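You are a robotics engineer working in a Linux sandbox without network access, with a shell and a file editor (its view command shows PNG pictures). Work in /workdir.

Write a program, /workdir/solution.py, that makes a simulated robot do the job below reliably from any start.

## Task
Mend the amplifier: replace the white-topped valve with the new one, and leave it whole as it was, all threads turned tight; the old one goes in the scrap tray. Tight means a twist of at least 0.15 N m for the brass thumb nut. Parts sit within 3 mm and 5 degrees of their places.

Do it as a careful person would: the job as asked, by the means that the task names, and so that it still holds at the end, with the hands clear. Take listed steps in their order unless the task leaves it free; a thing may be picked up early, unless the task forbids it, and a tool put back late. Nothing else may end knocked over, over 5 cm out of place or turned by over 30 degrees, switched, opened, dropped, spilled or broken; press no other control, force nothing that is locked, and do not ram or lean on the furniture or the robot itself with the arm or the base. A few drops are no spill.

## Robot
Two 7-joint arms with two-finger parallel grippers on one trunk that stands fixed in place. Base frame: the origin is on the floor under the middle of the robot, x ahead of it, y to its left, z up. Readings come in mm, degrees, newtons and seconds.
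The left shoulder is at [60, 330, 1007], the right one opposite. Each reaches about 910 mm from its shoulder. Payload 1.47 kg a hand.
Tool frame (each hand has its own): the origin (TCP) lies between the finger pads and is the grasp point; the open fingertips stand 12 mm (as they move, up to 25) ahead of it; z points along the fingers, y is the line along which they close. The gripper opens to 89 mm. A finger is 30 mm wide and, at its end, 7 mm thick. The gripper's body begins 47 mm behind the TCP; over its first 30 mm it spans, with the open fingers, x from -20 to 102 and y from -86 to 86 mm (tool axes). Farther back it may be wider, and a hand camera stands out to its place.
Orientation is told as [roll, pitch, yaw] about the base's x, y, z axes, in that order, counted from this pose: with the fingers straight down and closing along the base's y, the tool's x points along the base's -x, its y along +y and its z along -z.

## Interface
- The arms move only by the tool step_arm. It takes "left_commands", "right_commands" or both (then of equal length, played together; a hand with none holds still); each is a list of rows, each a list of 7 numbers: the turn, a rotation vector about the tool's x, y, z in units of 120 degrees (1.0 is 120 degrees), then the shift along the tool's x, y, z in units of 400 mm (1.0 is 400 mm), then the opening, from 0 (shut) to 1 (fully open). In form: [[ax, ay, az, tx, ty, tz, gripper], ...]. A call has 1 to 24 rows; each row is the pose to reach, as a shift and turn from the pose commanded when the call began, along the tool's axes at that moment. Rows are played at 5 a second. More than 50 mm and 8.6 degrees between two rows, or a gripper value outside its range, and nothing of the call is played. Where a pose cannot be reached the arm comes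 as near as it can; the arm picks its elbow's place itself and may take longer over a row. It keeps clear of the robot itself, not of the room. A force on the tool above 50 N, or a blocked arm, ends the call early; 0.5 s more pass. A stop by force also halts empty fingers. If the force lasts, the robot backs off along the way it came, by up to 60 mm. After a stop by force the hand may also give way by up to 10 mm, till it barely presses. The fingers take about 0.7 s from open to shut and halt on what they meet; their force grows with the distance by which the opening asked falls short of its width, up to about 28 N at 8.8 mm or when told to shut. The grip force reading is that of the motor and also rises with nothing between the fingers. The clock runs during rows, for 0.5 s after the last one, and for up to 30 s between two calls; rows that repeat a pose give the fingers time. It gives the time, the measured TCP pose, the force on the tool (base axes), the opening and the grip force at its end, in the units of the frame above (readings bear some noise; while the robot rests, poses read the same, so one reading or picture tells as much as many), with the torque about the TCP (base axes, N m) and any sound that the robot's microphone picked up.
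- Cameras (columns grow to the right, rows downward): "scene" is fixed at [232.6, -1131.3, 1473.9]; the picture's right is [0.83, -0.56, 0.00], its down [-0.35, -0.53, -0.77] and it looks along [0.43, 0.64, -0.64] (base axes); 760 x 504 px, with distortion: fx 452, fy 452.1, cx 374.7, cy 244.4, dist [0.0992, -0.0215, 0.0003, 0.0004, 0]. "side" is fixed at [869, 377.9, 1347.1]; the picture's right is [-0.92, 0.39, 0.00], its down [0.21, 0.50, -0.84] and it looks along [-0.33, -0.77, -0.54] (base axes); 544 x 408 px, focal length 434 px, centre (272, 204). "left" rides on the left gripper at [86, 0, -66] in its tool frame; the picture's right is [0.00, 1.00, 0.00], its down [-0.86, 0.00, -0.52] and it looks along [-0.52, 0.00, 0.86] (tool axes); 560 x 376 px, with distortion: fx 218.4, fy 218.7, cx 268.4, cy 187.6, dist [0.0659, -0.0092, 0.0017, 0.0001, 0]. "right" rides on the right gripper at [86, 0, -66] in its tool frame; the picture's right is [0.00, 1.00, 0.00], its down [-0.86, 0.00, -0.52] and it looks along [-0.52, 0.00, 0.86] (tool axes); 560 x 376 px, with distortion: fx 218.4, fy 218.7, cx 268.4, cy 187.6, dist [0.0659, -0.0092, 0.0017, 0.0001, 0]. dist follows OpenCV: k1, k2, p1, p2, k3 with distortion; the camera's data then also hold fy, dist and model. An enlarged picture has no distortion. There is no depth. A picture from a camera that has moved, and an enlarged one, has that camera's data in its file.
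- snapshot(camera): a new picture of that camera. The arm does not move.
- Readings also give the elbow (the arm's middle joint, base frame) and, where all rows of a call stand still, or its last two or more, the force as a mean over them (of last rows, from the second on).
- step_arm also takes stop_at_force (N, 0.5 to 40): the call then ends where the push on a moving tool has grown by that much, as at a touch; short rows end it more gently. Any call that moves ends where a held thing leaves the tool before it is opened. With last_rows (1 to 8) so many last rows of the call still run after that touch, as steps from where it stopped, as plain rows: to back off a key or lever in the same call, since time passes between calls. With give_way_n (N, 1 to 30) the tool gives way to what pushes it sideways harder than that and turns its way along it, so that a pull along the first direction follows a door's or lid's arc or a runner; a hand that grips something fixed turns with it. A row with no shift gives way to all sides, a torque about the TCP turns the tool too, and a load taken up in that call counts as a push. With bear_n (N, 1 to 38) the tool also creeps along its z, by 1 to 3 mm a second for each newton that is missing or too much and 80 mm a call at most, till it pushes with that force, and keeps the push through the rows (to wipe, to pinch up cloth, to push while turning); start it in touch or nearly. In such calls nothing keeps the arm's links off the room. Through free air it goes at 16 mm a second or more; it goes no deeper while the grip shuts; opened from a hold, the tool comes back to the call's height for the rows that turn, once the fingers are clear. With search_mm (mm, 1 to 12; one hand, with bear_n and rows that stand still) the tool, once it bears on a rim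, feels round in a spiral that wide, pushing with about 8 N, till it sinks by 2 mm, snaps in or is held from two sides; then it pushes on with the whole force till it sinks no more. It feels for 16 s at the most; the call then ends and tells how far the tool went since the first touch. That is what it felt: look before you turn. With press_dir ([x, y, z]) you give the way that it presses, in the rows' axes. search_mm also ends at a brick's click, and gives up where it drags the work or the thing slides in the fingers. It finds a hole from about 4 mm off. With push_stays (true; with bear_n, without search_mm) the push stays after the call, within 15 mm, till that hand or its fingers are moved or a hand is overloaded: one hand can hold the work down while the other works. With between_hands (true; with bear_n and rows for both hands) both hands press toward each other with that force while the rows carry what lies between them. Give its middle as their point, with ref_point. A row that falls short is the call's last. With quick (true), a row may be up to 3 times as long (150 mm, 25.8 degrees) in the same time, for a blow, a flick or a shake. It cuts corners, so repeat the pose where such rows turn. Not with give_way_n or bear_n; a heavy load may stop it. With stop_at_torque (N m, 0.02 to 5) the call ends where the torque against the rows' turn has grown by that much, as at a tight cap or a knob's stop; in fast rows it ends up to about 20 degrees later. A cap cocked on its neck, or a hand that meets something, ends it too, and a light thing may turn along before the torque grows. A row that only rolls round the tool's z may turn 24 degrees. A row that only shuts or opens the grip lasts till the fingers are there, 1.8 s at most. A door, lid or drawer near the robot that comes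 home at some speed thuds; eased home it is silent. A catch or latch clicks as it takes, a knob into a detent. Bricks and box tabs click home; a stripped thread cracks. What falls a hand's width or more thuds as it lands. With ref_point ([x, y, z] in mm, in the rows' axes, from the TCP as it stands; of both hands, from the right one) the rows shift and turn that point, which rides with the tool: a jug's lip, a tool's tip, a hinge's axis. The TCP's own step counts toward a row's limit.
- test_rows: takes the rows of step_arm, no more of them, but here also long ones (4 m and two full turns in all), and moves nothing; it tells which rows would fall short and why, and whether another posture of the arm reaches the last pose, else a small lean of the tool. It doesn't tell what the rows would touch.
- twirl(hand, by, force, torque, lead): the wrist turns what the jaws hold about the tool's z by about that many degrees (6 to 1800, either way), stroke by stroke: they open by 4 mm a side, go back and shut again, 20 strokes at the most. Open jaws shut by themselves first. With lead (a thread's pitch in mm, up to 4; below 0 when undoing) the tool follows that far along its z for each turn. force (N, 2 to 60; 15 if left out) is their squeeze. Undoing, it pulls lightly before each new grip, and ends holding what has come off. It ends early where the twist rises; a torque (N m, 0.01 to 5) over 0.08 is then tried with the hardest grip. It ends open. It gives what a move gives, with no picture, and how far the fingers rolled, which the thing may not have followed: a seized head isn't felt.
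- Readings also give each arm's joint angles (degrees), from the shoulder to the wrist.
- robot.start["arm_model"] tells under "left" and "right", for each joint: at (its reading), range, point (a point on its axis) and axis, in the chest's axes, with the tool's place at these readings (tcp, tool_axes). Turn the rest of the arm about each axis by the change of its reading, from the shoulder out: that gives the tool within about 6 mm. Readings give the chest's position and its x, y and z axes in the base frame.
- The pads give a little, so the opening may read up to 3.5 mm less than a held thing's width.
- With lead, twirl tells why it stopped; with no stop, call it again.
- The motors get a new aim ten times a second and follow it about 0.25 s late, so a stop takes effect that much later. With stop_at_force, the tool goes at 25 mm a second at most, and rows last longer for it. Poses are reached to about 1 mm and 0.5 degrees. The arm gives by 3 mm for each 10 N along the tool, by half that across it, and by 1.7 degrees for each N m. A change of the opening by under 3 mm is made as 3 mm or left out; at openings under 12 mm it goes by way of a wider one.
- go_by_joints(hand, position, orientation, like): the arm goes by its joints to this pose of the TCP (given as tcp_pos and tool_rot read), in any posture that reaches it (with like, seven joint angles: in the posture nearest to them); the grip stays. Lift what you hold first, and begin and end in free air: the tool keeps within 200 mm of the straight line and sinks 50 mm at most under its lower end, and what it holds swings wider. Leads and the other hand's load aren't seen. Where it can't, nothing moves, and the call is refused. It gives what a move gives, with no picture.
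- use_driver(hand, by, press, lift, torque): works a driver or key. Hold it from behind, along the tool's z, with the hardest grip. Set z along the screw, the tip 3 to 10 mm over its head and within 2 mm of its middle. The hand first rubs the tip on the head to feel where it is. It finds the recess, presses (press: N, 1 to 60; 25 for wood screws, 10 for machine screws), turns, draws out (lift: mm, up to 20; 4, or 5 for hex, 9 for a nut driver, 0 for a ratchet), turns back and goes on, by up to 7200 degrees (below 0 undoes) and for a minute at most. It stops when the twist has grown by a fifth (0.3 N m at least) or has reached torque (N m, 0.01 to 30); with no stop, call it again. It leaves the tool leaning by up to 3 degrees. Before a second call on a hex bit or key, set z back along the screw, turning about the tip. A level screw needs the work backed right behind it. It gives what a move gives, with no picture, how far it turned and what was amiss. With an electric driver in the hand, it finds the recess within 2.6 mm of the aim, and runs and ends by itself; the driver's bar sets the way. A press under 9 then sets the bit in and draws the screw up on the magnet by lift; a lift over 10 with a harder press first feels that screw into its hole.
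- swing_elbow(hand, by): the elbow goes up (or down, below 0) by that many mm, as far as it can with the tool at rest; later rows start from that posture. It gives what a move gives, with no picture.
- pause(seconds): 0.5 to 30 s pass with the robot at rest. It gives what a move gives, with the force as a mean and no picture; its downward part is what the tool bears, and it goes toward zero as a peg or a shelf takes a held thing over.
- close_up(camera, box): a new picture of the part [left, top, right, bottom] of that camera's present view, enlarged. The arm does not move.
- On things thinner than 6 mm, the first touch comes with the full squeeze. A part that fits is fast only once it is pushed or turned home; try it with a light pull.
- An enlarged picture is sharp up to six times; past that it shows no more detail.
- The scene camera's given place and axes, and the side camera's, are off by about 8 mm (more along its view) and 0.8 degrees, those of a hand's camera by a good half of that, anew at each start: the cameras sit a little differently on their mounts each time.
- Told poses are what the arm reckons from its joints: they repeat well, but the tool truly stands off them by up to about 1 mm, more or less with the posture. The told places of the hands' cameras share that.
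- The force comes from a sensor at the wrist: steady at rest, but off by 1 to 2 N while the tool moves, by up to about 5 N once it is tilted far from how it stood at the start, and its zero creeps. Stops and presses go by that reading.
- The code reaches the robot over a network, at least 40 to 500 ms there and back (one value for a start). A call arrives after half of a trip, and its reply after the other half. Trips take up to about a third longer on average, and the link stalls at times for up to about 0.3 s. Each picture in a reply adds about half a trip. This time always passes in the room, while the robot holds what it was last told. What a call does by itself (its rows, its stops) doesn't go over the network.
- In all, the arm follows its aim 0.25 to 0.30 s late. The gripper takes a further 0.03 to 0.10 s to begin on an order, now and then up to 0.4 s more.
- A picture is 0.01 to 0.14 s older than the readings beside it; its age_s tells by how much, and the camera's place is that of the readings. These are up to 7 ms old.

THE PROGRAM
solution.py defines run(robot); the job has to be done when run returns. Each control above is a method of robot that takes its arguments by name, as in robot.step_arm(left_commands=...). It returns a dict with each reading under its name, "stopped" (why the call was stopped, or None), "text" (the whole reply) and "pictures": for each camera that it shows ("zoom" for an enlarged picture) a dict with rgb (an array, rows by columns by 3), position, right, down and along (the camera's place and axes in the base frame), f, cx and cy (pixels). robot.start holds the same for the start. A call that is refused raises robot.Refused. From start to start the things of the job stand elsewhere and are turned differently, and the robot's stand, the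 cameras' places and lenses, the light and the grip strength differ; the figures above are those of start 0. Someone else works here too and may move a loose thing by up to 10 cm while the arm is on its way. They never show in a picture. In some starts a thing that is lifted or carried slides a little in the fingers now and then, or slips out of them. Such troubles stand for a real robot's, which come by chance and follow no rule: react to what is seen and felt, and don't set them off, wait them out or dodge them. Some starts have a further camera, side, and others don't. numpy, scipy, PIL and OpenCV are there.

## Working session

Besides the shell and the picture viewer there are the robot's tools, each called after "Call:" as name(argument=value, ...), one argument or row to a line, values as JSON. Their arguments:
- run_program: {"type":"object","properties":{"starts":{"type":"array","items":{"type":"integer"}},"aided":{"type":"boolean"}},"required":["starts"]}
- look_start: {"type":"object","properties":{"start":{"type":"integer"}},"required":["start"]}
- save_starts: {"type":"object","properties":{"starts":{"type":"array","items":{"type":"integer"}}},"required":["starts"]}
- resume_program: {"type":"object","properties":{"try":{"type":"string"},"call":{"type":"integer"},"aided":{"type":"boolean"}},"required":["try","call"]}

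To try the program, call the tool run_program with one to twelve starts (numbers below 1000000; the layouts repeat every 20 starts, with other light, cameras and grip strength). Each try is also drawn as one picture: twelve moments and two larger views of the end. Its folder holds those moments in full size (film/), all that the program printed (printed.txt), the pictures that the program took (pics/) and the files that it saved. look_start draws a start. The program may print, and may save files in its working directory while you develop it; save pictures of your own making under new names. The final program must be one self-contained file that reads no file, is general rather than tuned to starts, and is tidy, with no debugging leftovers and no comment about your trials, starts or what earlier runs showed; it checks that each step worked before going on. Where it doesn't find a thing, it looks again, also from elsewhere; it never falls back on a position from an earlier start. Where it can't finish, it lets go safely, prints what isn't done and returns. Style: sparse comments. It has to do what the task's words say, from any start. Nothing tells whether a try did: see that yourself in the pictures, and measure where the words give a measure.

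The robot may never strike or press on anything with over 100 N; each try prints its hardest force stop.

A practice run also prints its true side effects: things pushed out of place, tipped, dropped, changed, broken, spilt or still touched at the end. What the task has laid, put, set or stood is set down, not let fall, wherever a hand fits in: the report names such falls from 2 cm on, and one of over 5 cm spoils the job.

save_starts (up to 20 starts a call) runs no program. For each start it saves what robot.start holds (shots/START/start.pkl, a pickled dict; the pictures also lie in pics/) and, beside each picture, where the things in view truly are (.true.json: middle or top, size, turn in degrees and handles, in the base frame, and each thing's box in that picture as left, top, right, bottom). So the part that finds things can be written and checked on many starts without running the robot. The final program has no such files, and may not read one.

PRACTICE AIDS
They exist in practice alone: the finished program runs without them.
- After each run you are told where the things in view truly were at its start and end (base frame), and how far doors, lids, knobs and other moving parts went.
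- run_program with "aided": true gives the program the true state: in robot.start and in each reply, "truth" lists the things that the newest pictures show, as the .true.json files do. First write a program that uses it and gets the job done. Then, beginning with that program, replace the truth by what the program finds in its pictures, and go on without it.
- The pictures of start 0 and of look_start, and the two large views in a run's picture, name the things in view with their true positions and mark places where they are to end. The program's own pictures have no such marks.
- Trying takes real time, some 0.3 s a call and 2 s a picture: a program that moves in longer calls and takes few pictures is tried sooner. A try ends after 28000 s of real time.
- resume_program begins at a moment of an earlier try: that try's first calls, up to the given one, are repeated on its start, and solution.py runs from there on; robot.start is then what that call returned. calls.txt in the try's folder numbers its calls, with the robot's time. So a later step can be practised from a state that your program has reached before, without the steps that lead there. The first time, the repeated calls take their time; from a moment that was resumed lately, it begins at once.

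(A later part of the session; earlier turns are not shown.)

```bash
cd /workdir && ls -la . src dev runs && cat src/10_geometry.py src/20_arm.py
```

```text
.:
total 44
drwxr-xr-x  8 agent agent 4096 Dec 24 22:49 .
drwxr-xr-x 22 root  root  4096 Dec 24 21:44 ..
drwxr-xr-x  2 agent agent 4096 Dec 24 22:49 dev
drwxr-xr-x  2 agent agent 4096 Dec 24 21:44 pics
drwxr-xr-x 11 agent agent 4096 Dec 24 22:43 runs
drwxr-xr-x 22 agent agent 4096 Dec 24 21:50 shots
-rw-r--r--  1 agent agent 7321 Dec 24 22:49 solution.py
drwxr-xr-x  2 agent agent 4096 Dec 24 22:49 src
drwxr-xr-x  3 agent agent 4096 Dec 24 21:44 start0

dev:
total 21668
drwxr-xr-x 2 agent agent    4096 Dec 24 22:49 .
drwxr-xr-x 8 agent agent    4096 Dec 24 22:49 ..
-rw-r--r-- 1 agent agent 1486509 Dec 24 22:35 a.png
-rw-r--r-- 1 agent agent 1936448 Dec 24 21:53 b.png
-rw-r--r-- 1 agent agent    5520 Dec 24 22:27 base.py
-rwxr-xr-x 1 agent agent     166 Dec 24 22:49 build.sh
-rw-r--r-- 1 agent agent     905 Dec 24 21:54 kin0.py
-rw-r--r-- 1 agent agent    2128 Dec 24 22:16 layout.py
-rw-r--r-- 1 agent agent    7256 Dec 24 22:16 layouts.pkl
-rw-r--r-- 1 agent agent    7320 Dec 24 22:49 lib.py
-rw-r--r-- 1 agent agent 3038543 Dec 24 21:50 m_left_0.png
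-rw-r--r-- 1 agent agent 3060666 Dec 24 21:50 m_left_1.png
-rw-r--r-- 1 agent agent 3028532 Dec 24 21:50 m_right_0.png
-rw-r--r-- 1 agent agent 3087020 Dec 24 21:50 m_right_1.png
-rw-r--r-- 1 agent agent 3245475 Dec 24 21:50 m_scene_0.png
-rw-r--r-- 1 agent agent 3227656 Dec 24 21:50 m_scene_1.png
-rw-r--r-- 1 agent agent     559 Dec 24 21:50 mont.py
-rw-r--r-- 1 agent agent     762 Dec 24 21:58 sheet.py
-rw-r--r-- 1 agent agent     664 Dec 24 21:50 summ.py
-rw-r--r-- 1 agent agent    1087 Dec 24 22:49 t_ik.py

runs:
total 44
drwxr-xr-x 11 agent agent 4096 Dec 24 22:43 .
drwxr-xr-x  8 agent agent 4096 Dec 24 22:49 ..
drwxr-xr-x  4 agent agent 4096 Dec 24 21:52 002_start10
drwxr-xr-x  4 agent agent 4096 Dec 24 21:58 003_start4
drwxr-xr-x  4 agent agent 4096 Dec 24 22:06 004_start4
drwxr-xr-x  4 agent agent 4096 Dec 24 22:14 005_start4
drwxr-xr-x  4 agent agent 4096 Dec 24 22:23 006_start13
drwxr-xr-x  4 agent agent 4096 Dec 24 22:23 006_start3
drwxr-xr-x  4 agent agent 4096 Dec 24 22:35 007_start3
drwxr-xr-x  4 agent agent 4096 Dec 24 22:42 008_start3
drwxr-xr-x  4 agent agent 4096 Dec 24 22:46 009_start3

src:
total 20
drwxr-xr-x 2 agent agent 4096 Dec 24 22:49 .
drwxr-xr-x 8 agent agent 4096 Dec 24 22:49 ..
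-rw-r--r-- 1 agent agent 2208 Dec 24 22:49 10_geometry.py
-rw-r--r-- 1 agent agent 5112 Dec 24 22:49 20_arm.py
"""Replace the white-topped valve of a valve amplifier. Lengths are in mm, angles in degrees."""
import itertools

import cv2
import numpy as np
from scipy.optimize import least_squares
from scipy.spatial.transform import Rotation

X, Y, Z = np.eye(3)
BENCH = 740.0
JAWS = 88.8


class Setback(Exception):
    """A step did not work."""


# ---------------------------------------------------------------- poses (4 x 4, often stacked)

def unit(v):
    return v / np.maximum(np.linalg.norm(v, axis=-1, keepdims=True), 1e-9)


def shift(v):
    v = np.asarray(v, float)
    T = np.tile(np.eye(4), v.shape[:-1] + (1, 1))
    T[..., :3, 3] = v
    return T


def turn(rotvec):
    v = np.asarray(rotvec, float)
    T = np.tile(np.eye(4), v.shape[:-1] + (1, 1))
    T[..., :3, :3] = Rotation.from_rotvec(v.reshape(-1, 3), degrees=True).as_matrix().reshape(v.shape + (3,))
    return T


def about(axis, angle):
    return turn(np.multiply.outer(np.asarray(angle, float), axis))


def up(height):
    return shift(np.multiply.outer(np.asarray(height, float), Z))


def flat(x, y, z, yaw=0.0):
    return shift(np.stack(np.broadcast_arrays(x, y, z), -1)) @ about(Z, yaw)


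def inv(T):
    return np.linalg.inv(T)


def pos(T):
    return T[..., :3, 3]


def apply(T, points):
    return np.asarray(points, float) @ np.swapaxes(T[..., :3, :3], -1, -2) + pos(T)[..., None, :]


def rotvec(T):
    return Rotation.from_matrix(T[:3, :3]).as_rotvec(degrees=True)


def azimuth(v):
    return np.degrees(np.arctan2(v[..., 1], v[..., 0]))


def yaw_of(T):
    return azimuth(T[..., :3, 0])


def slant(T):
    return np.degrees(np.arccos(np.clip(T[..., 2, 2], -1, 1)))


def wrap(angle):
    return (angle + 180) % 360 - 180


def gap(A, B):
    return np.linalg.norm(pos(A) - pos(B), axis=-1)


def turned(T, rotvec_, centre):
    """T turned about a point, in the base's axes."""
    return shift(centre) @ turn(rotvec_) @ shift(-np.asarray(centre)) @ T


def ring(radius, height, angles):
    a = np.radians(angles)
    return np.stack(np.broadcast_arrays(radius * np.cos(a), radius * np.sin(a), height), -1)


def grid(*axes):
    return [a.ravel() for a in np.meshgrid(*axes, indexing="ij")]


DOWN = about(Y, 180)


# ---------------------------------------------------------------- the arms

def tip_reach(opening):
    return np.sqrt(55 ** 2 - (opening / 2 - 9) ** 2) - 29.8


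def hand_balls(opening):
    """Balls (x, y, z, radius) that cover fingers, gripper and camera, in the tool frame."""
    tip = tip_reach(opening)
    balls = [(0, 0, -125, 60), (0, 0, -180, 58), (86, 0, -74, 27), (62, 0, -115, 25)]
    for side in (-1, 1):
        balls += [(0, side * 24, -84, 32), (0, side * (opening / 4 + 31), tip / 2 - 76, 19)]
        for back, out, r in ((3.5, 3.5, 3.5), (13, 4.5, 4.5), (23, 6, 6), (33, 8, 8), (45, 14, 11), (59, 23, 13)):
            balls += [(x * (17 - r), side * (opening / 2 + out), tip - back, r) for x in (-1, 0, 1)]
    return np.array(balls)


def placed(T, balls):
    centres = apply(T, balls[:, :3])
    return np.concatenate([centres, np.broadcast_to(balls[:, 3:], centres.shape[:-1] + (1,))], -1)


def clearance(balls, prisms):
    """Least distance from balls to the bench and to rounded prisms that stand on it.

    A prism is (x, y, yaw, half length, half width, corner radius, top)."""
    least = balls[..., 2] - BENCH
    for x, y, yaw, hx, hy, r, top in prisms:
        c, s = np.cos(np.radians(yaw)), np.sin(np.radians(yaw))
        dx, dy = balls[..., 0] - x, balls[..., 1] - y
        side = np.hypot(np.maximum(abs(c * dx + s * dy) - hx, 0), np.maximum(abs(c * dy - s * dx) - hy, 0)) - r
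        least = np.minimum(least, np.hypot(np.maximum(side, 0), np.maximum(balls[..., 2] - top, 0)))
    return (least - balls[..., 3]).min(-1)


class Chain:
    """Kinematics of one arm; solved with the elbow in the arm's upright plane."""

    def __init__(self, model, chest):
        self.limits = np.array(model["range"], float)
        self.points = np.array(model["point"]) + chest
        self.axes = unit(np.array(model["axis"]))
        self.tool = shift(np.array(model["tcp"]) + chest)
        self.tool[:3, :3] = Rotation.from_matrix(np.array(model["tool_axes"]).T).as_matrix()
        links = self.links(-np.array(model["at"]))
        self.points = np.array([apply(T, [p])[0] for T, p in zip(links, self.points)])
        self.axes = np.round([T[:3, :3] @ a for T, a in zip(links, self.axes)])
        self.tool = links[-1] @ self.tool
        self.shoulder = self.points[0]

    def links(self, q):
        T, out = np.eye(4), []
        for i in range(7):
            T = T @ shift(self.points[i]) @ about(self.axes[i], q[..., i]) @ shift(-self.points[i])
            out.append(T)
        return out

    def place(self, q):
        """The tool's pose, and balls that cover forearm and wrist."""
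        links = self.links(q)
        elbow, wrist, knuckle = (apply(links[i], self.points[i:i + 1]) for i in (3, 5, 6))
        centres = np.concatenate([elbow + k * (wrist - elbow) for k in (0, .3, .6, 1)] + [knuckle], -2)
        radii = np.broadcast_to(np.array([[85], [70], [75], [80], [62.]]), centres.shape[:-1] + (1,))
        return links[-1] @ self.tool, np.concatenate([centres, radii], -1)

    def solve(self, T):
        """Joint angles for stacked poses, and a cost of each posture (infinite if out of reach)."""
        upper, fore = self.points[3] - self.shoulder, self.points[5] - self.points[3]
        offset = pos(self.tool) - self.points[5]
        a, b = np.linalg.norm(upper), np.linalg.norm(fore)
        z, p = T[..., :3, 2], pos(T) - self.shoulder
        hinge = unit(np.cross(z, np.cross(np.cross(Z, p - offset[2] * z), z)))
        for _ in range(14):
            wrist = p - offset[2] * z - offset[0] * np.cross(hinge, z)
            out, far = unit(wrist * [1, 1, 0]), np.linalg.norm(wrist, axis=-1)
            bend = np.arccos(np.clip((far ** 2 - a * a - b * b) / (2 * a * b), -1, 1))
            lift = np.arccos(wrist[..., 2] / far) - np.arctan2(b * np.sin(bend), a + b * np.cos(bend))
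            pitch = (lift + bend - np.arctan2(fore[0], fore[2]))[..., None]
            forearm, normal = out * np.sin(pitch) + Z * np.cos(pitch), np.cross(Z, out)
            step = np.cross(z, forearm)
            miss = np.sum(hinge * forearm, -1)
            step = unit(step * np.sign(np.sum(step * hinge, -1, keepdims=True)))
            used, hinge = hinge, unit(hinge + .6 * step * np.minimum(1, 30 * abs(miss))[..., None])

        def angle(u, v, axis):
            return np.arctan2(np.sum(np.cross(u, v) * axis, -1), np.sum(u * v, -1))

        q2 = lift - np.arctan2(upper[0], upper[2])
        q = np.degrees(np.stack([np.arctan2(out[..., 1], out[..., 0]), q2, 0 * q2, pitch[..., 0] - q2,
                                 angle(normal, used, forearm), angle(forearm, z, used),
                                 angle(used, -T[..., :3, 1], z)], -1)) * self.axes.sum(-1)
        room = np.minimum(q - self.limits[:, 0], self.limits[:, 1] - q).min(-1)
        fine = (far < a + b - 5) & (far > 230) & (abs(miss) < .01) & (room > 22) & (q[..., 1] > -65)
        cost = (np.maximum(far - (a + b - 45), 0) / 25) ** 2 + (q[..., 6] / 150) ** 4 + (q[..., 4] / 90) ** 2
        return q, np.where(fine, cost + np.exp(-(q[..., 5] / 15) ** 2), np.inf)
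```

```bash
cd /workdir && cat dev/base.py dev/build.sh dev/sheet.py dev/layout.py; cat shots/0/pics/*scene.true.json | head -150
```

```text
import numpy as np, cv2, pickle
from scipy.spatial.transform import Rotation as Rot
np.set_printoptions(precision=2,suppress=True,linewidth=150)
R0=np.diag([-1.,1.,-1.])
Z=np.array([0,0,1.])
def rmat(rpy): return Rot.from_euler('xyz',rpy,degrees=True).as_matrix()@R0
def rpy(R): return Rot.from_matrix(R@R0).as_euler('xyz',degrees=True)
def rz(a): return Rot.from_euler('z',a,degrees=True).as_matrix()
def spin(axis,a):
    x,y,z=axis; c,s=np.cos(np.radians(a)),np.sin(np.radians(a)); C=1-c
    return np.array([[c+x*x*C,x*y*C-z*s,x*z*C+y*s],[y*x*C+z*s,c+y*y*C,y*z*C-x*s],[z*x*C-y*s,z*y*C+x*s,c+z*z*C]])
def down(yaw): return rz(yaw)@R0
def project(pic,P):
    P=np.atleast_2d(P)-pic['position']
    z=P@pic['along']; x=P@pic['right']/z; y=P@pic['down']/z
    if 'dist' in pic:
        k1,k2,p1,p2,k3=pic['dist']; r=x*x+y*y; k=1+k1*r+k2*r*r+k3*r**3
        x,y=x*k+2*p1*x*y+p2*(r+2*x*x), y*k+p1*(r+2*y*y)+2*p2*x*y
    return np.c_[pic['cx']+pic['f']*x,pic['cy']+pic.get('fy',pic['f'])*y]
class Kin:
    def __init__(s,m,chest):
        s.at=np.array(m['at']); s.pt=np.array(m['point'])+chest; a=np.array(m['axis']); s.ax=a/np.linalg.norm(a,axis=1)[:,None]
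        s.tcp=np.array(m['tcp'])+chest; s.R=Rot.from_matrix(np.array(m['tool_axes']).T).as_matrix(); s.lim=np.array(m['range'])
        s.sign=np.sign(s.ax[0,2])
    def fk(s,q):
        R=np.eye(3);t=np.zeros(3);P=np.empty((7,3));A=np.empty((7,3))
        for i in range(7):
            P[i]=R@s.pt[i]+t;A[i]=R@s.ax[i]
            Q=spin(A[i],q[i]-s.at[i]);R=Q@R;t=Q@(t-P[i])+P[i]
        return R@s.tcp+t,R@s.R,P,A
    def ik(s,p,R,q=None):
        if q is None:
            d=p-s.pt[0]; q=np.array([s.sign*np.degrees(np.arctan2(d[1],d[0])),20,0,80,0,80,0.])
            _,Q,_,A=s.fk(q); q[6]=np.degrees(Rot.from_matrix(R@Q.T).as_rotvec()@A[6])
        q=np.array(q,float)
        for it in range(60):
            t,Q,P,A=s.fk(q)
            e=np.r_[p-t,200*Rot.from_matrix(R@Q.T).as_rotvec()]
            J=np.vstack([np.cross(A,t-P).T,200*A.T])
            Ji=J.T@np.linalg.inv(J@J.T+100*np.eye(6))
            want=np.zeros(7); want[2]=-np.radians(q[2])*(.5 if it<40 else 0)
            dq=np.degrees(Ji@e+want-Ji@(J@want))
            q+=dq*min(1,20/max(np.abs(dq).max(),1e-9)); q[6]=(q[6]+180)%360-180; q[3]=max(q[3],24)
            if np.abs(dq).max()<.02: break
        return q,np.linalg.norm(e)
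class Bot:
    def __init__(s,robot):
        s.r=robot; s.st=dict(robot.start)
        s.cmd={h:s.pose(h) for h in('left','right')}
        s.g={h:min(1,s.st[h+'_opening']/88.8) for h in('left','right')}
        if 'arm_model' in s.st: s.kin={h:Kin(s.st['arm_model'][h],np.array(s.st['chest position'])) for h in s.g}
        s.n=0
    def pose(s,h): return np.array(s.st[h+'_tcp_pos'],float),rmat(s.st[h+'_tool_rot'])
    def call(s,name,**k):
        o=getattr(s.r,name)(**k); s.st.update(o); return o
    def show(s,h,tag=''):
        g=lambda k:s.st[h+'_'+k]
        print(tag,'t',s.st['clock'],g('tcp_pos'),g('tool_rot'),'F',g('contact_force'),'T',g('wrist_torque'),'o',g('opening'),g('grip_force'),(s.st['stopped'] or '')[:70])
        ex=[l for l in s.st['text'].split('\n') if not l.startswith(('left_','right_','chest','clock','truth','right joints','left joints','stops so far','stopped in'))]
        if ex: print('     ',' | '.join(ex)[:600])
    def go(s,h,p,R):
        q,e=s.kin[h].ik(np.array(p,float),R); 
        if e>1: print('ik',q,e)
        o=s.call('go_by_joints',hand=h,position=[float(x) for x in p],orientation=[float(x) for x in rpy(R)],like=[float(x) for x in q])
        s.cmd[h]=(np.array(p,float),R); return o
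    def move(s,h,p=None,R=None,g=None,step=40,turn=8,hold=0,**k):
        p0,Ra=s.cmd[h]
        p=p0 if p is None else np.array(p,float); R=Ra if R is None else R
        if g is not None: s.g[h]=g
        rv=Rot.from_matrix(Ra.T@R).as_rotvec()
        n=max(1,int(np.ceil(max(np.linalg.norm(p-p0)/step,np.degrees(np.linalg.norm(rv))/turn))))
        way=[(p0+(p-p0)*i/n,Ra@Rot.from_rotvec(rv*i/n).as_matrix()) for i in range(1,n+1)]+[(p,R)]*hold
        while way:
            part,way=way[:24],way[24:]
            pc,Rc=s.cmd[h]
            rows=[[*(Rot.from_matrix(Rc.T@Q).as_rotvec(degrees=True)/120),*(Rc.T@(q-pc)/400),s.g[h]] for q,Q in part]
            o=s.call('step_arm',**{h+'_commands':[[float(x) for x in r] for r in rows]},**k)
            s.cmd[h]=part[-1]
            if o['stopped'] or 'bear_n' in k:
                s.cmd[h]=s.pose(h); break
        return o
    def sync(s,h): s.cmd[h]=s.pose(h); s.g[h]=min(1,s.st[h+'_opening']/88.8)
    def zoom(s,cam,box):
        return s.r.close_up(camera=cam,box=[int(b) for b in box])['pictures']['zoom']
    def truth(s,name): return [t for t in s.st['truth'] if t['name']==name]
def save(name,pic): cv2.imwrite(name+'.png',pic['rgb'][:,:,::-1])
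def play(b,h,way,**k):
    pc,Rc=b.cmd[h]; rows=[]; rv=np.zeros(3); Q0=Rc
    for q,Q,g in way:
        d=Rot.from_matrix(Rc.T@Q).as_rotvec(degrees=True); n=np.linalg.norm(d)
        if n>1e-6:
            alt=d-360*d/n
            if np.linalg.norm(alt-rv)<np.linalg.norm(d-rv): d=alt
        rv=d; rows.append([float(x) for x in (*(d/120),*(Rc.T@(q-pc)/400),g)])
    o=b.call('step_arm',**{h+'_commands':rows},**k)
    b.cmd[h]=way[-1][:2]; b.g[h]=way[-1][2]
    if o['stopped'] or 'bear_n' in k: b.cmd[h]=b.pose(h)
    return o
def outward(b,h,p):
    d=np.array(p)-b.kin[h].pt[0]; return np.degrees(np.arctan2(d[1],d[0]))
def tr(b,name): return [t['centre']+[t['yaw'],t['tilt']] for t in b.truth(name)]
#!/bin/bash
# build.sh [extra file]: concatenates src into solution.py
cd /workdir; cat src/[0-8]*.py > dev/lib.py; cat dev/lib.py ${1:-src/90_main.py} > solution.py
import sys,glob,cv2,numpy as np,os
# usage: sheet.py run cols width [patterns...]
run,cols,w=sys.argv[1],int(sys.argv[2]),int(sys.argv[3])
d=sorted(glob.glob(f'/workdir/runs/{run}*'))[0]
fs=[]
for p in sys.argv[4:] or ['pics/*zoom.png']: fs+=sorted(glob.glob(f'{d}/{p}'))
h=int(w*376/560); ims=[]
for f in fs:
    im=cv2.imread(f); s=min(w/im.shape[1],h/im.shape[0]); im=cv2.resize(im,None,fx=s,fy=s,interpolation=cv2.INTER_AREA)
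    c=np.zeros((h,w,3),np.uint8); c[:im.shape[0],:im.shape[1]]=im[:h,:w]
    cv2.putText(c,os.path.basename(f)[:-4],(3,14),0,.5,(0,255,255),1); ims.append(c)
while len(ims)%cols: ims.append(np.zeros_like(ims[0]))
cv2.imwrite('/workdir/dev/a.png',np.vstack([np.hstack(ims[i:i+cols]) for i in range(0,len(ims),cols)]))
print(len(fs))
import pickle,json,glob,numpy as np,cv2,sys
sys.path.insert(0,'dev'); from base import *
def ortho(pic,z,x0=100,y0=-1000,W=1900,H=1000,res=2):
    xs,ys=np.meshgrid(np.arange(H//res)*res+x0,np.arange(W//res)*res+y0,indexing='ij')
    uv=project(pic,np.c_[xs.ravel(),ys.ravel(),np.full(xs.size,z)]).reshape(*xs.shape,2).astype(np.float32)
    return cv2.remap(pic['rgb'],uv[...,0],uv[...,1],cv2.INTER_LINEAR),xs,ys
out={}
for s in range(20):
    d=pickle.load(open(f'shots/{s}/start.pkl','rb'))
    T={}
    for f in glob.glob(f'shots/{s}/pics/*.true.json'):
        for t in json.load(open(f))['things']: T[(t['name'],tuple(t.get('centre',t.get('top'))))]=t
    g=lambda n:[np.array(k[1]) for k in T if k[0]==n]
    nv=[v for v in g('valve') if v[2]<800][0]
    hold=g('valve holder'); tray=g('scrap tray')
    for cam in ('scene','right','left'):
        im,xs,ys=ortho(d['pictures'][cam],755); f=im.astype(float)+1
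        if not hold:
            m=((f[...,0]/f[...,2]>1.5)&(f[...,1]/f[...,0]>.65)&(f[...,0]>70)).astype(np.uint8)
            n,l,st,c=cv2.connectedComponentsWithStats(m)
            for i in range(1,n):
                p=np.array([100+2*c[i,1],-1000+2*c[i,0],752])
                if 700<st[i,4]<2200 and np.linalg.norm(p-nv)<250: hold=[p.round()]
        if not tray:
            m=((f[...,0]/f[...,1]>2)&(f[...,0]>50)).astype(np.uint8)
            n,l,st,c=cv2.connectedComponentsWithStats(m)
            for i in range(1,n):
                if 2500<st[i,4]<8000: tray=[np.array([100+2*c[i,1],-1000+2*c[i,0],755]).round()]
    r=lambda p:'%3d/%3d'%(np.hypot(p[0]-60,p[1]-330),np.hypot(p[0]-60,p[1]+330))
    nuts=sorted(g('brass thumb nut'),key=lambda p:p[1])
    yaw=[t['yaw'] for k,t in T.items() if k[0]=='valve' and k[1][2]<800][0]
    print(s,'nutR',r(nuts[0]),'nutL',r(nuts[1]),'sock',r(g('white-topped valve')[0]),'new',r(nv),'holder',hold and (r(hold[0]),hold[0][:2]),'tray',tray and (r(tray[0]),tray[0][:2]))
    out[s]=dict(nuts=nuts,new=nv,new_yaw=yaw,holder=hold[0] if hold else None,tray=tray[0] if tray else None,sock=g('white-topped valve')[0])
pickle.dump(out,open('dev/layouts.pkl','wb'))
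{"time_s": 0.0, "things": [{"name": "valve power amplifier", "centre": [706.0, -376.0, 821.0], "size": [300.0, 170.0, 161.0], "yaw": -99.0, "tilt": 0, "foot_top_z": [740.0, 901.0], "box": [312, 178, 424, 293]}, {"name": "retaining bar", "centre": [666.0, -370.0, 884.0], "size": [196.0, 39.0, 12.0], "yaw": -99.0, "tilt": 0, "foot_top_z": [878.0, 890.0], "box": [325, 179, 373, 232]}, {"name": "valve", "centre": [672.0, -334.0, 840.0], "size": [32.0, 32.0, 98.0], "yaw": -99.0, "tilt": 0, "foot_top_z": [791.0, 889.0], "box": [336, 193, 350, 227]}, {"name": "valve", "centre": [516.0, -828.0, 755.0], "size": [32.0, 32.0, 98.0], "yaw": -2.0, "tilt": 91, "foot_top_z": [736.0, 775.0], "box": [394, 398, 437, 451]}, {"name": "brass thumb nut", "centre": [678.0, -289.0, 897.0], "size": [23.0, 24.0, 13.0], "yaw": -99.0, "tilt": 0, "foot_top_z": [890.0, 903.0], "box": [329, 177, 339, 186]}, {"name": "brass thumb nut", "centre": [654.0, -451.0, 897.0], "size": [23.0, 24.0, 13.0], "yaw": -99.0, "tilt": 0, "foot_top_z": [890.0, 903.0], "box": [356, 213, 368, 223]}, {"name": "white-topped valve", "centre": [661.0, -405.0, 840.0], "size": [32.0, 32.0, 98.0], "yaw": -99.0, "tilt": 0, "foot_top_z": [791.0, 889.0], "box": [347, 209, 360, 244]}, {"name": "poweramp scrap", "top": [627.0, -109.0, 744.0], "size": [104.0, 134.0], "yaw": -113.0}, {"name": "scrap tray", "centre": [627.0, -109.0, 755.0], "size": [110.0, 140.0, 30.0], "yaw": -113.0, "tilt": 0, "foot_top_z": [740.0, 770.0], "box": [263, 186, 316, 220]}, {"name": "power amplifier level knob", "centre": [604.0, -433.0, 771.0], "handles": [[602.0, -433.0, 771.0]], "moves": "turns", "axis": [0.99, -0.15, 0.0], "pivot": [610.0, -434.0, 771.0], "now": 100.0, "shut_open": [0.0, 270.0], "box": [337, 261, 344, 270]}, {"name": "power amplifier presence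 knob", "centre": [597.0, -478.0, 771.0], "handles": [[596.0, -477.0, 771.0]], "moves": "turns", "axis": [0.99, -0.15, 0.0], "pivot": [603.0, -479.0, 771.0], "now": 100.0, "shut_open": [0.0, 270.0], "box": [344, 273, 352, 282]}]}
```

View /workdir/start0/pics/000_scene.png

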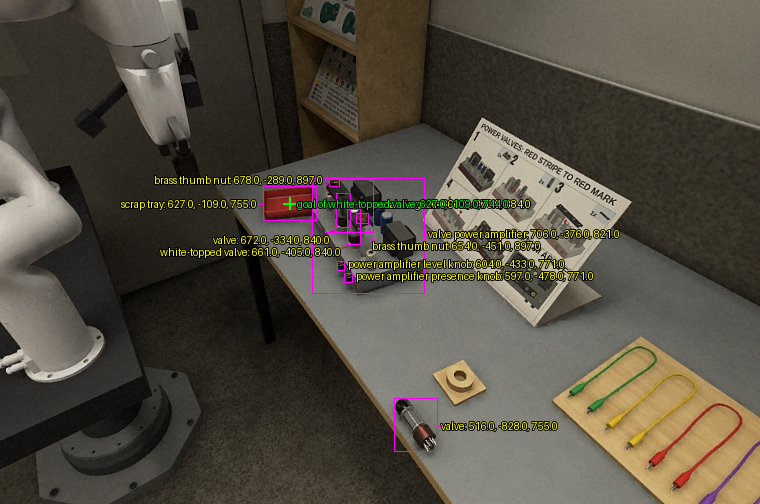

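View /workdir/dev/m_right_0.png

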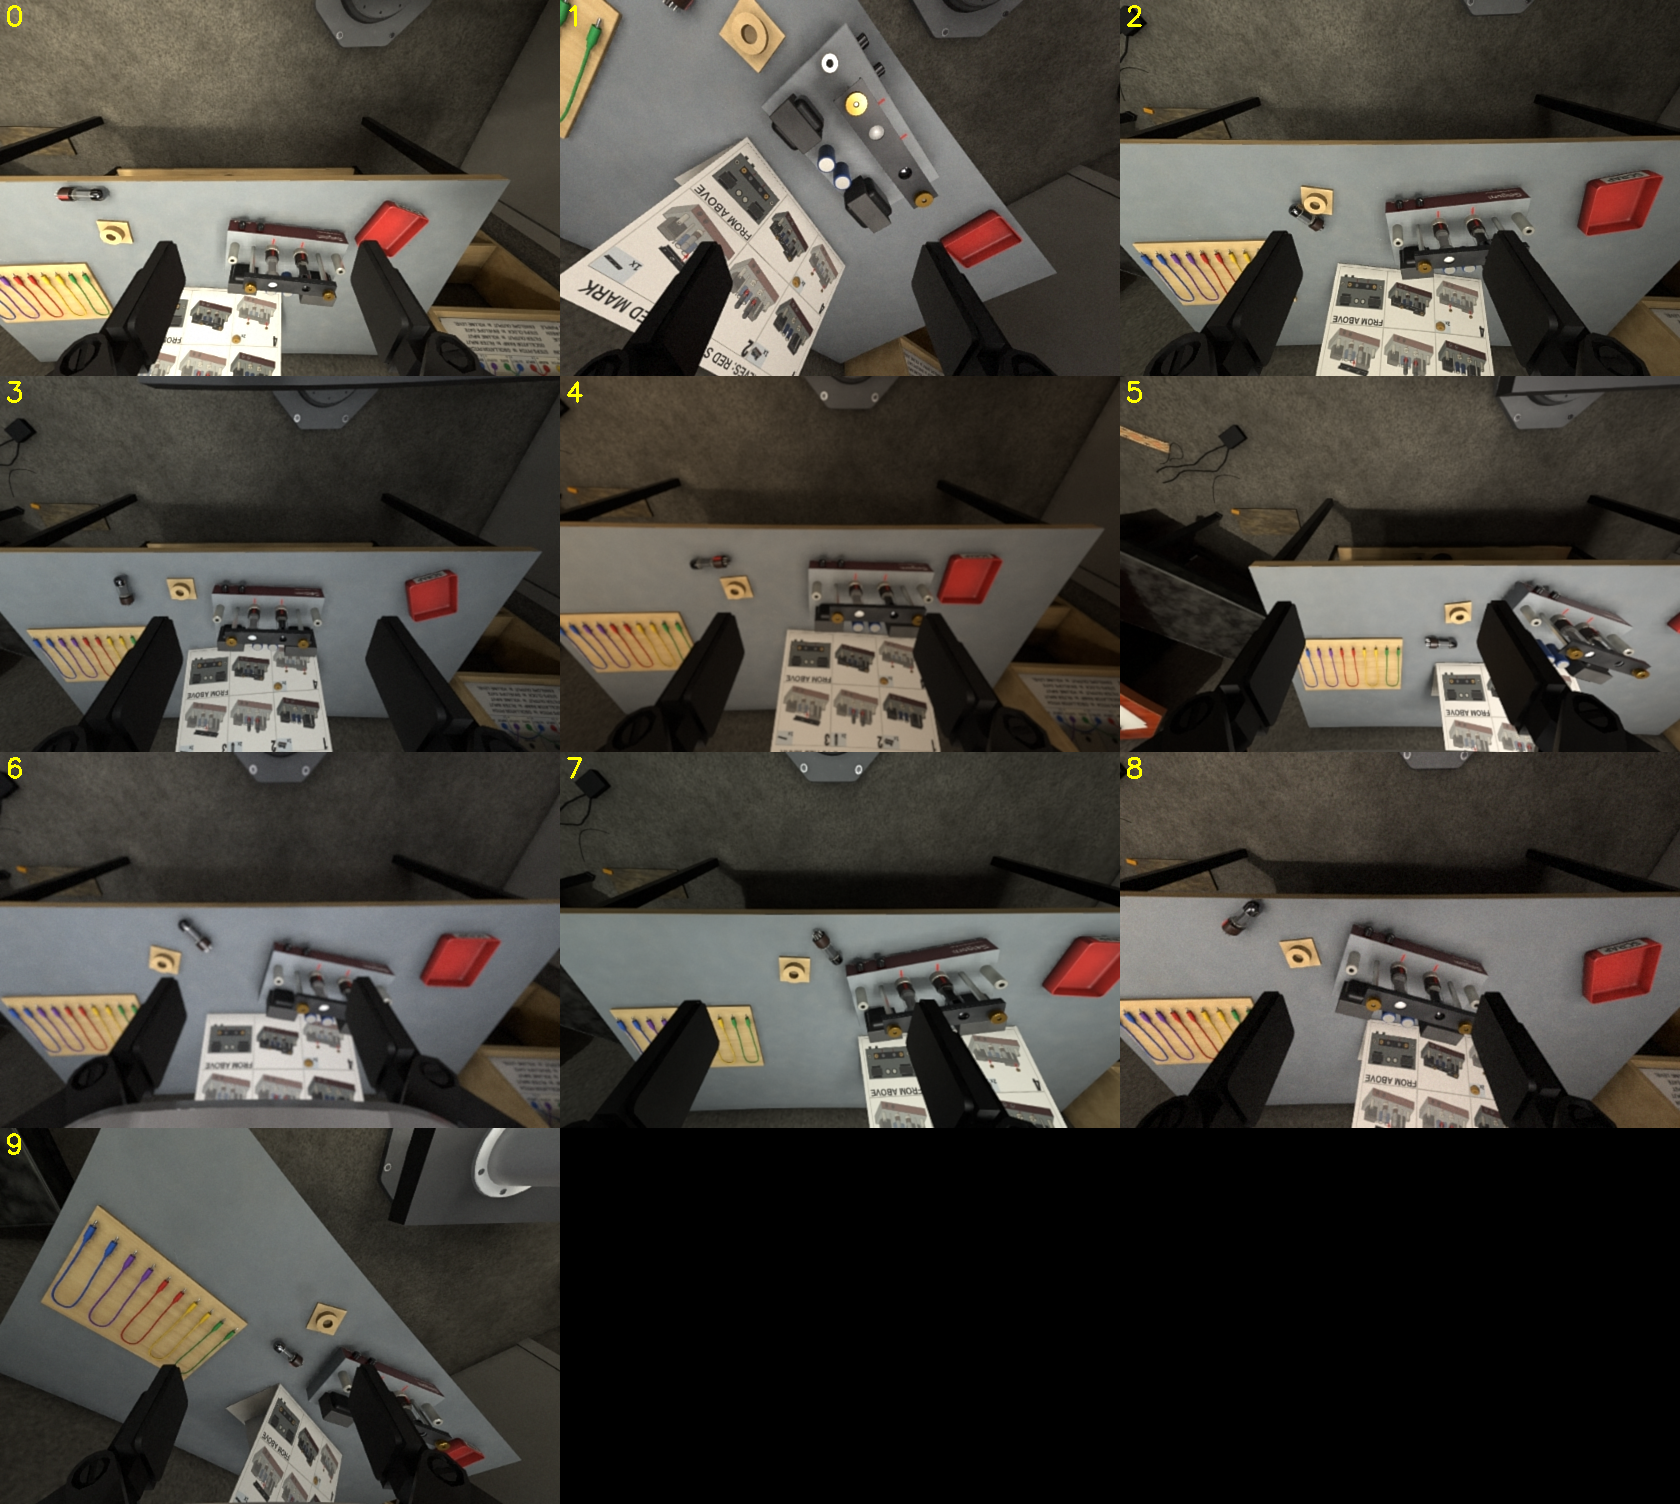

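```bash
cd /workdir && python dev/layout.py; python - <<'E'
import pickle,json,glob
for s in range(20):
    d=pickle.load(open(f'shots/{s}/start.pkl','rb'))
    T={}
    for f in glob.glob(f'shots/{s}/pics/*.true.json'):
        for t in json.load(open(f))['things']: T[t['name']]=t
    a=T['valve power amplifier']
    print(s,list(d['pictures']),a['centre'],a['yaw'],d['left_tcp_pos'],d['left_tool_rot'],d['right_tcp_pos'],d['right_tool_rot'],[round(x) for x in d['pictures']['scene']['position']])
E
```

```text
0 nutR 981/606 nutL 874/619 sock 949/605 new 1244/675 holder ('1279/747', array([ 627., -817.])) tray ('717/608', array([ 627., -109.]))
1 nutR 868/307 nutL 822/389 sock 852/324 new 1052/405 holder ('994/368', array([ 250., -646.])) tray ('782/631', array([ 669., -162.]))
2 nutR 919/605 nutL 787/597 sock 880/599 new 1122/667 holder ('1082/624', array([ 626., -593.])) tray ('629/693', array([631.,  64.]))
3 nutR 872/577 nutL 764/608 sock 840/581 new 1105/621 holder ('959/557', array([ 602., -462.])) tray ('584/840', array([642., 277.]))
4 nutR 688/613 nutL 612/702 sock 664/636 new 880/518 holder ('890/596', array([ 656., -332.])) tray ('558/837', array([617., 295.]))
5 nutR 820/541 nutL 758/629 sock 800/563 new 1086/716 holder ('1005/605', array([ 644., -489.])) tray ('603/736', array([631., 135.]))
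6 nutR 656/672 nutL 636/797 sock 646/706 new 740/508 holder ('865/592', array([ 652., -301.])) tray ('571/921', array([628., 395.]))
7 nutR 627/723 nutL 547/799 sock 602/741 new 613/593 holder ('712/617', array([631., -96.])) tray ('600/1031', array([625., 533.]))
8 nutR 764/561 nutL 711/663 sock 746/586 new 919/486 holder ('896/558', array([ 617., -373.])) tray ('607/890', array([667., 322.]))
9 nutR 931/474 nutL 846/518 sock 906/482 new 1064/515 holder ('954/388', array([ 362., -575.])) tray ('939/861', array([ 892., -106.]))
10 nutR 1036/670 nutL 889/612 sock 993/650 new 1165/681 holder ('1176/714', array([ 693., -662.])) tray ('644/706', array([647.,  64.]))
11 nutR 731/714 nutL 579/688 sock 687/703 new 723/483 holder ('813/590', array([ 643., -238.])) tray ('594/960', array([646., 431.]))
12 nutR 684/769 nutL 581/812 sock 652/778 new 679/530 holder ('786/646', array([ 682., -152.])) tray ('616/1013', array([655., 490.]))
13 nutR 843/605 nutL 737/644 sock 812/612 new 1079/743 holder ('984/656', array([ 712., -408.])) tray ('643/873', array([700., 264.]))
14 nutR 641/859 nutL 518/864 sock 605/857 new 696/727 holder ('756/837', array([780.,  97.])) tray ('329/923', array([292., 564.]))
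15 nutR 885/643 nutL 728/587 sock 839/623 new 938/588 holder ('1025/600', array([ 629., -523.])) tray ('602/811', array([653., 224.]))
16 nutR 560/702 nutL 574/846 sock 559/742 new 699/495 holder ('790/571', array([ 622., -226.])) tray ('613/998', array([658., 469.]))
17 nutR 733/697 nutL 588/685 sock 691/689 new 834/473 holder ('807/558', array([ 614., -258.])) tray ('604/936', array([662., 387.]))
18 nutR 785/604 nutL 655/622 sock 748/605 new 1060/701 holder ('978/577', array([ 620., -473.])) tray ('533/753', array([581., 214.]))
19 nutR 790/621 nutL 672/653 sock 755/626 new 970/669 holder ('905/564', array([ 622., -380.])) tray ('593/873', array([653., 311.]))
0 ['scene', 'right', 'left', 'side'] [706.0, -376.0, 821.0] -99.0 [462.7, -0.4, 1111.9] [0.1, 0.0, 0.0] [337.2, -414.3, 1115.8] [0.0, 0.0, 0.0] [233, -1131, 1474]
1 ['scene', 'right', 'left', 'side'] [405.0, -480.0, 821.0] -141.0 [318.6, -41.6, 1149.6] [0.0, 0.0, 0.0] [354.3, -533.9, 1097.0] [0.0, 0.0, 0.0] [816, 217, 1503]
2 ['scene', 'right', 'left', 'side'] [694.0, -275.0, 821.0] -82.0 [390.0, 42.1, 1087.2] [-0.1, -0.1, 0.2] [416.2, -422.8, 1103.2] [0.1, 0.1, 0.0] [351, -730, 1690]
3 ['scene', 'right', 'left', 'side'] [681.0, -245.0, 821.0] -93.0 [382.2, 85.1, 1129.3] [0.0, 0.0, 0.0] [311.1, -238.0, 1180.7] [0.0, 0.0, -0.1] [17, -1113, 1738]
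4 ['scene', 'right', 'left', 'side'] [661.0, 7.0, 821.0] -92.0 [329.5, 212.6, 1138.9] [0.0, -0.1, 0.0] [380.6, -94.0, 1157.7] [-0.1, 0.0, -0.2] [326, -602, 1628]
5 ['scene', 'right', 'left', 'side'] [667.0, -226.0, 821.0] -111.0 [385.1, 68.5, 1171.0] [0.0, 0.0, -0.1] [286.9, -659.7, 1130.1] [0.0, 0.0, 0.0] [291, -1190, 1850]
6 ['scene', 'right', 'left', 'side'] [696.0, 86.0, 821.0] -104.0 [335.2, 202.3, 1126.7] [0.0, 0.0, 0.0] [388.4, -50.6, 1122.2] [0.0, 0.0, 0.0] [232, 844, 1883]
7 ['scene', 'right', 'left', 'side'] [662.0, 187.0, 821.0] -76.0 [330.8, 323.8, 1133.5] [0.0, 0.0, 0.0] [390.7, -25.4, 1094.3] [0.0, 0.0, 0.0] [98, 784, 1424]
8 ['scene', 'right', 'left', 'side'] [672.0, -141.0, 821.0] -110.0 [379.6, 96.1, 1184.7] [0.0, 0.0, -0.1] [424.9, -183.5, 1083.2] [0.0, 0.0, -0.1] [562, 586, 1665]
9 ['scene', 'right', 'left', 'side'] [579.0, -430.0, 821.0] -115.0 [389.9, -36.9, 1062.4] [0.0, 0.0, 0.0] [186.4, -709.9, 1102.4] [0.0, 0.0, 0.0] [681, 451, 1567]
10 ['scene', 'right', 'left', 'side'] [732.0, -383.0, 821.0] -75.0 [390.6, -28.6, 1090.3] [0.0, 0.0, 0.0] [347.6, -305.2, 1101.2] [-0.1, 0.0, 0.0] [356, -768, 1725]
11 ['scene', 'right', 'left', 'side'] [678.0, 70.0, 821.0] -48.0 [321.3, 223.7, 1137.1] [-0.1, 0.1, -0.1] [388.6, -50.7, 1189.3] [0.0, 0.0, -0.1] [400, 846, 1533]
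12 ['scene', 'right', 'left', 'side'] [705.0, 185.0, 821.0] -66.0 [317.2, 337.4, 1166.4] [0.0, 0.0, 0.0] [463.0, 6.4, 1094.8] [0.0, 0.0, -0.1] [-36, 1012, 1669]
13 ['scene', 'right', 'left', 'side'] [702.0, -179.0, 821.0] -90.0 [372.9, 118.3, 1186.8] [0.0, -0.1, -0.1] [313.3, -639.8, 1133.4] [0.1, 0.0, -0.1] [278, 478, 1696]
14 ['scene', 'right', 'left', 'side'] [664.0, 334.0, 821.0] -44.0 [356.0, 455.8, 1115.8] [0.0, 0.1, 0.2] [316.1, 48.3, 1144.0] [0.0, 0.0, 0.1] [701, -327, 1600]
15 ['scene', 'right', 'left', 'side'] [693.0, -189.0, 821.0] -58.0 [385.1, 65.9, 1124.9] [0.0, 0.0, -0.1] [300.3, -650.3, 1112.8] [0.0, 0.0, -0.1] [227, -926, 2048]
16 ['scene', 'right', 'left', 'side'] [648.0, 203.0, 821.0] -106.0 [434.9, 479.9, 1098.9] [0.0, 0.0, 0.0] [320.5, 4.4, 1191.0] [0.0, 0.0, -0.1] [598, -484, 1627]
17 ['scene', 'right', 'left', 'side'] [679.0, 51.0, 821.0] -54.0 [385.2, 256.0, 1138.5] [0.0, -0.1, 0.0] [395.0, -550.0, 1099.9] [-0.1, 0.0, 0.1] [264, 754, 1470]
18 ['scene', 'right', 'left', 'side'] [666.0, -101.0, 821.0] -76.0 [355.5, 165.4, 1174.6] [0.0, -0.1, 0.2] [337.9, -198.3, 1158.8] [0.1, -0.2, 0.1] [503, -746, 1630]
19 ['scene', 'right', 'left', 'side'] [688.0, -93.0, 821.0] -80.0 [413.2, 207.2, 1121.9] [0.0, 0.0, -0.2] [354.5, -167.6, 1094.9] [0.0, -0.1, -0.2] [604, -812, 1432]
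```

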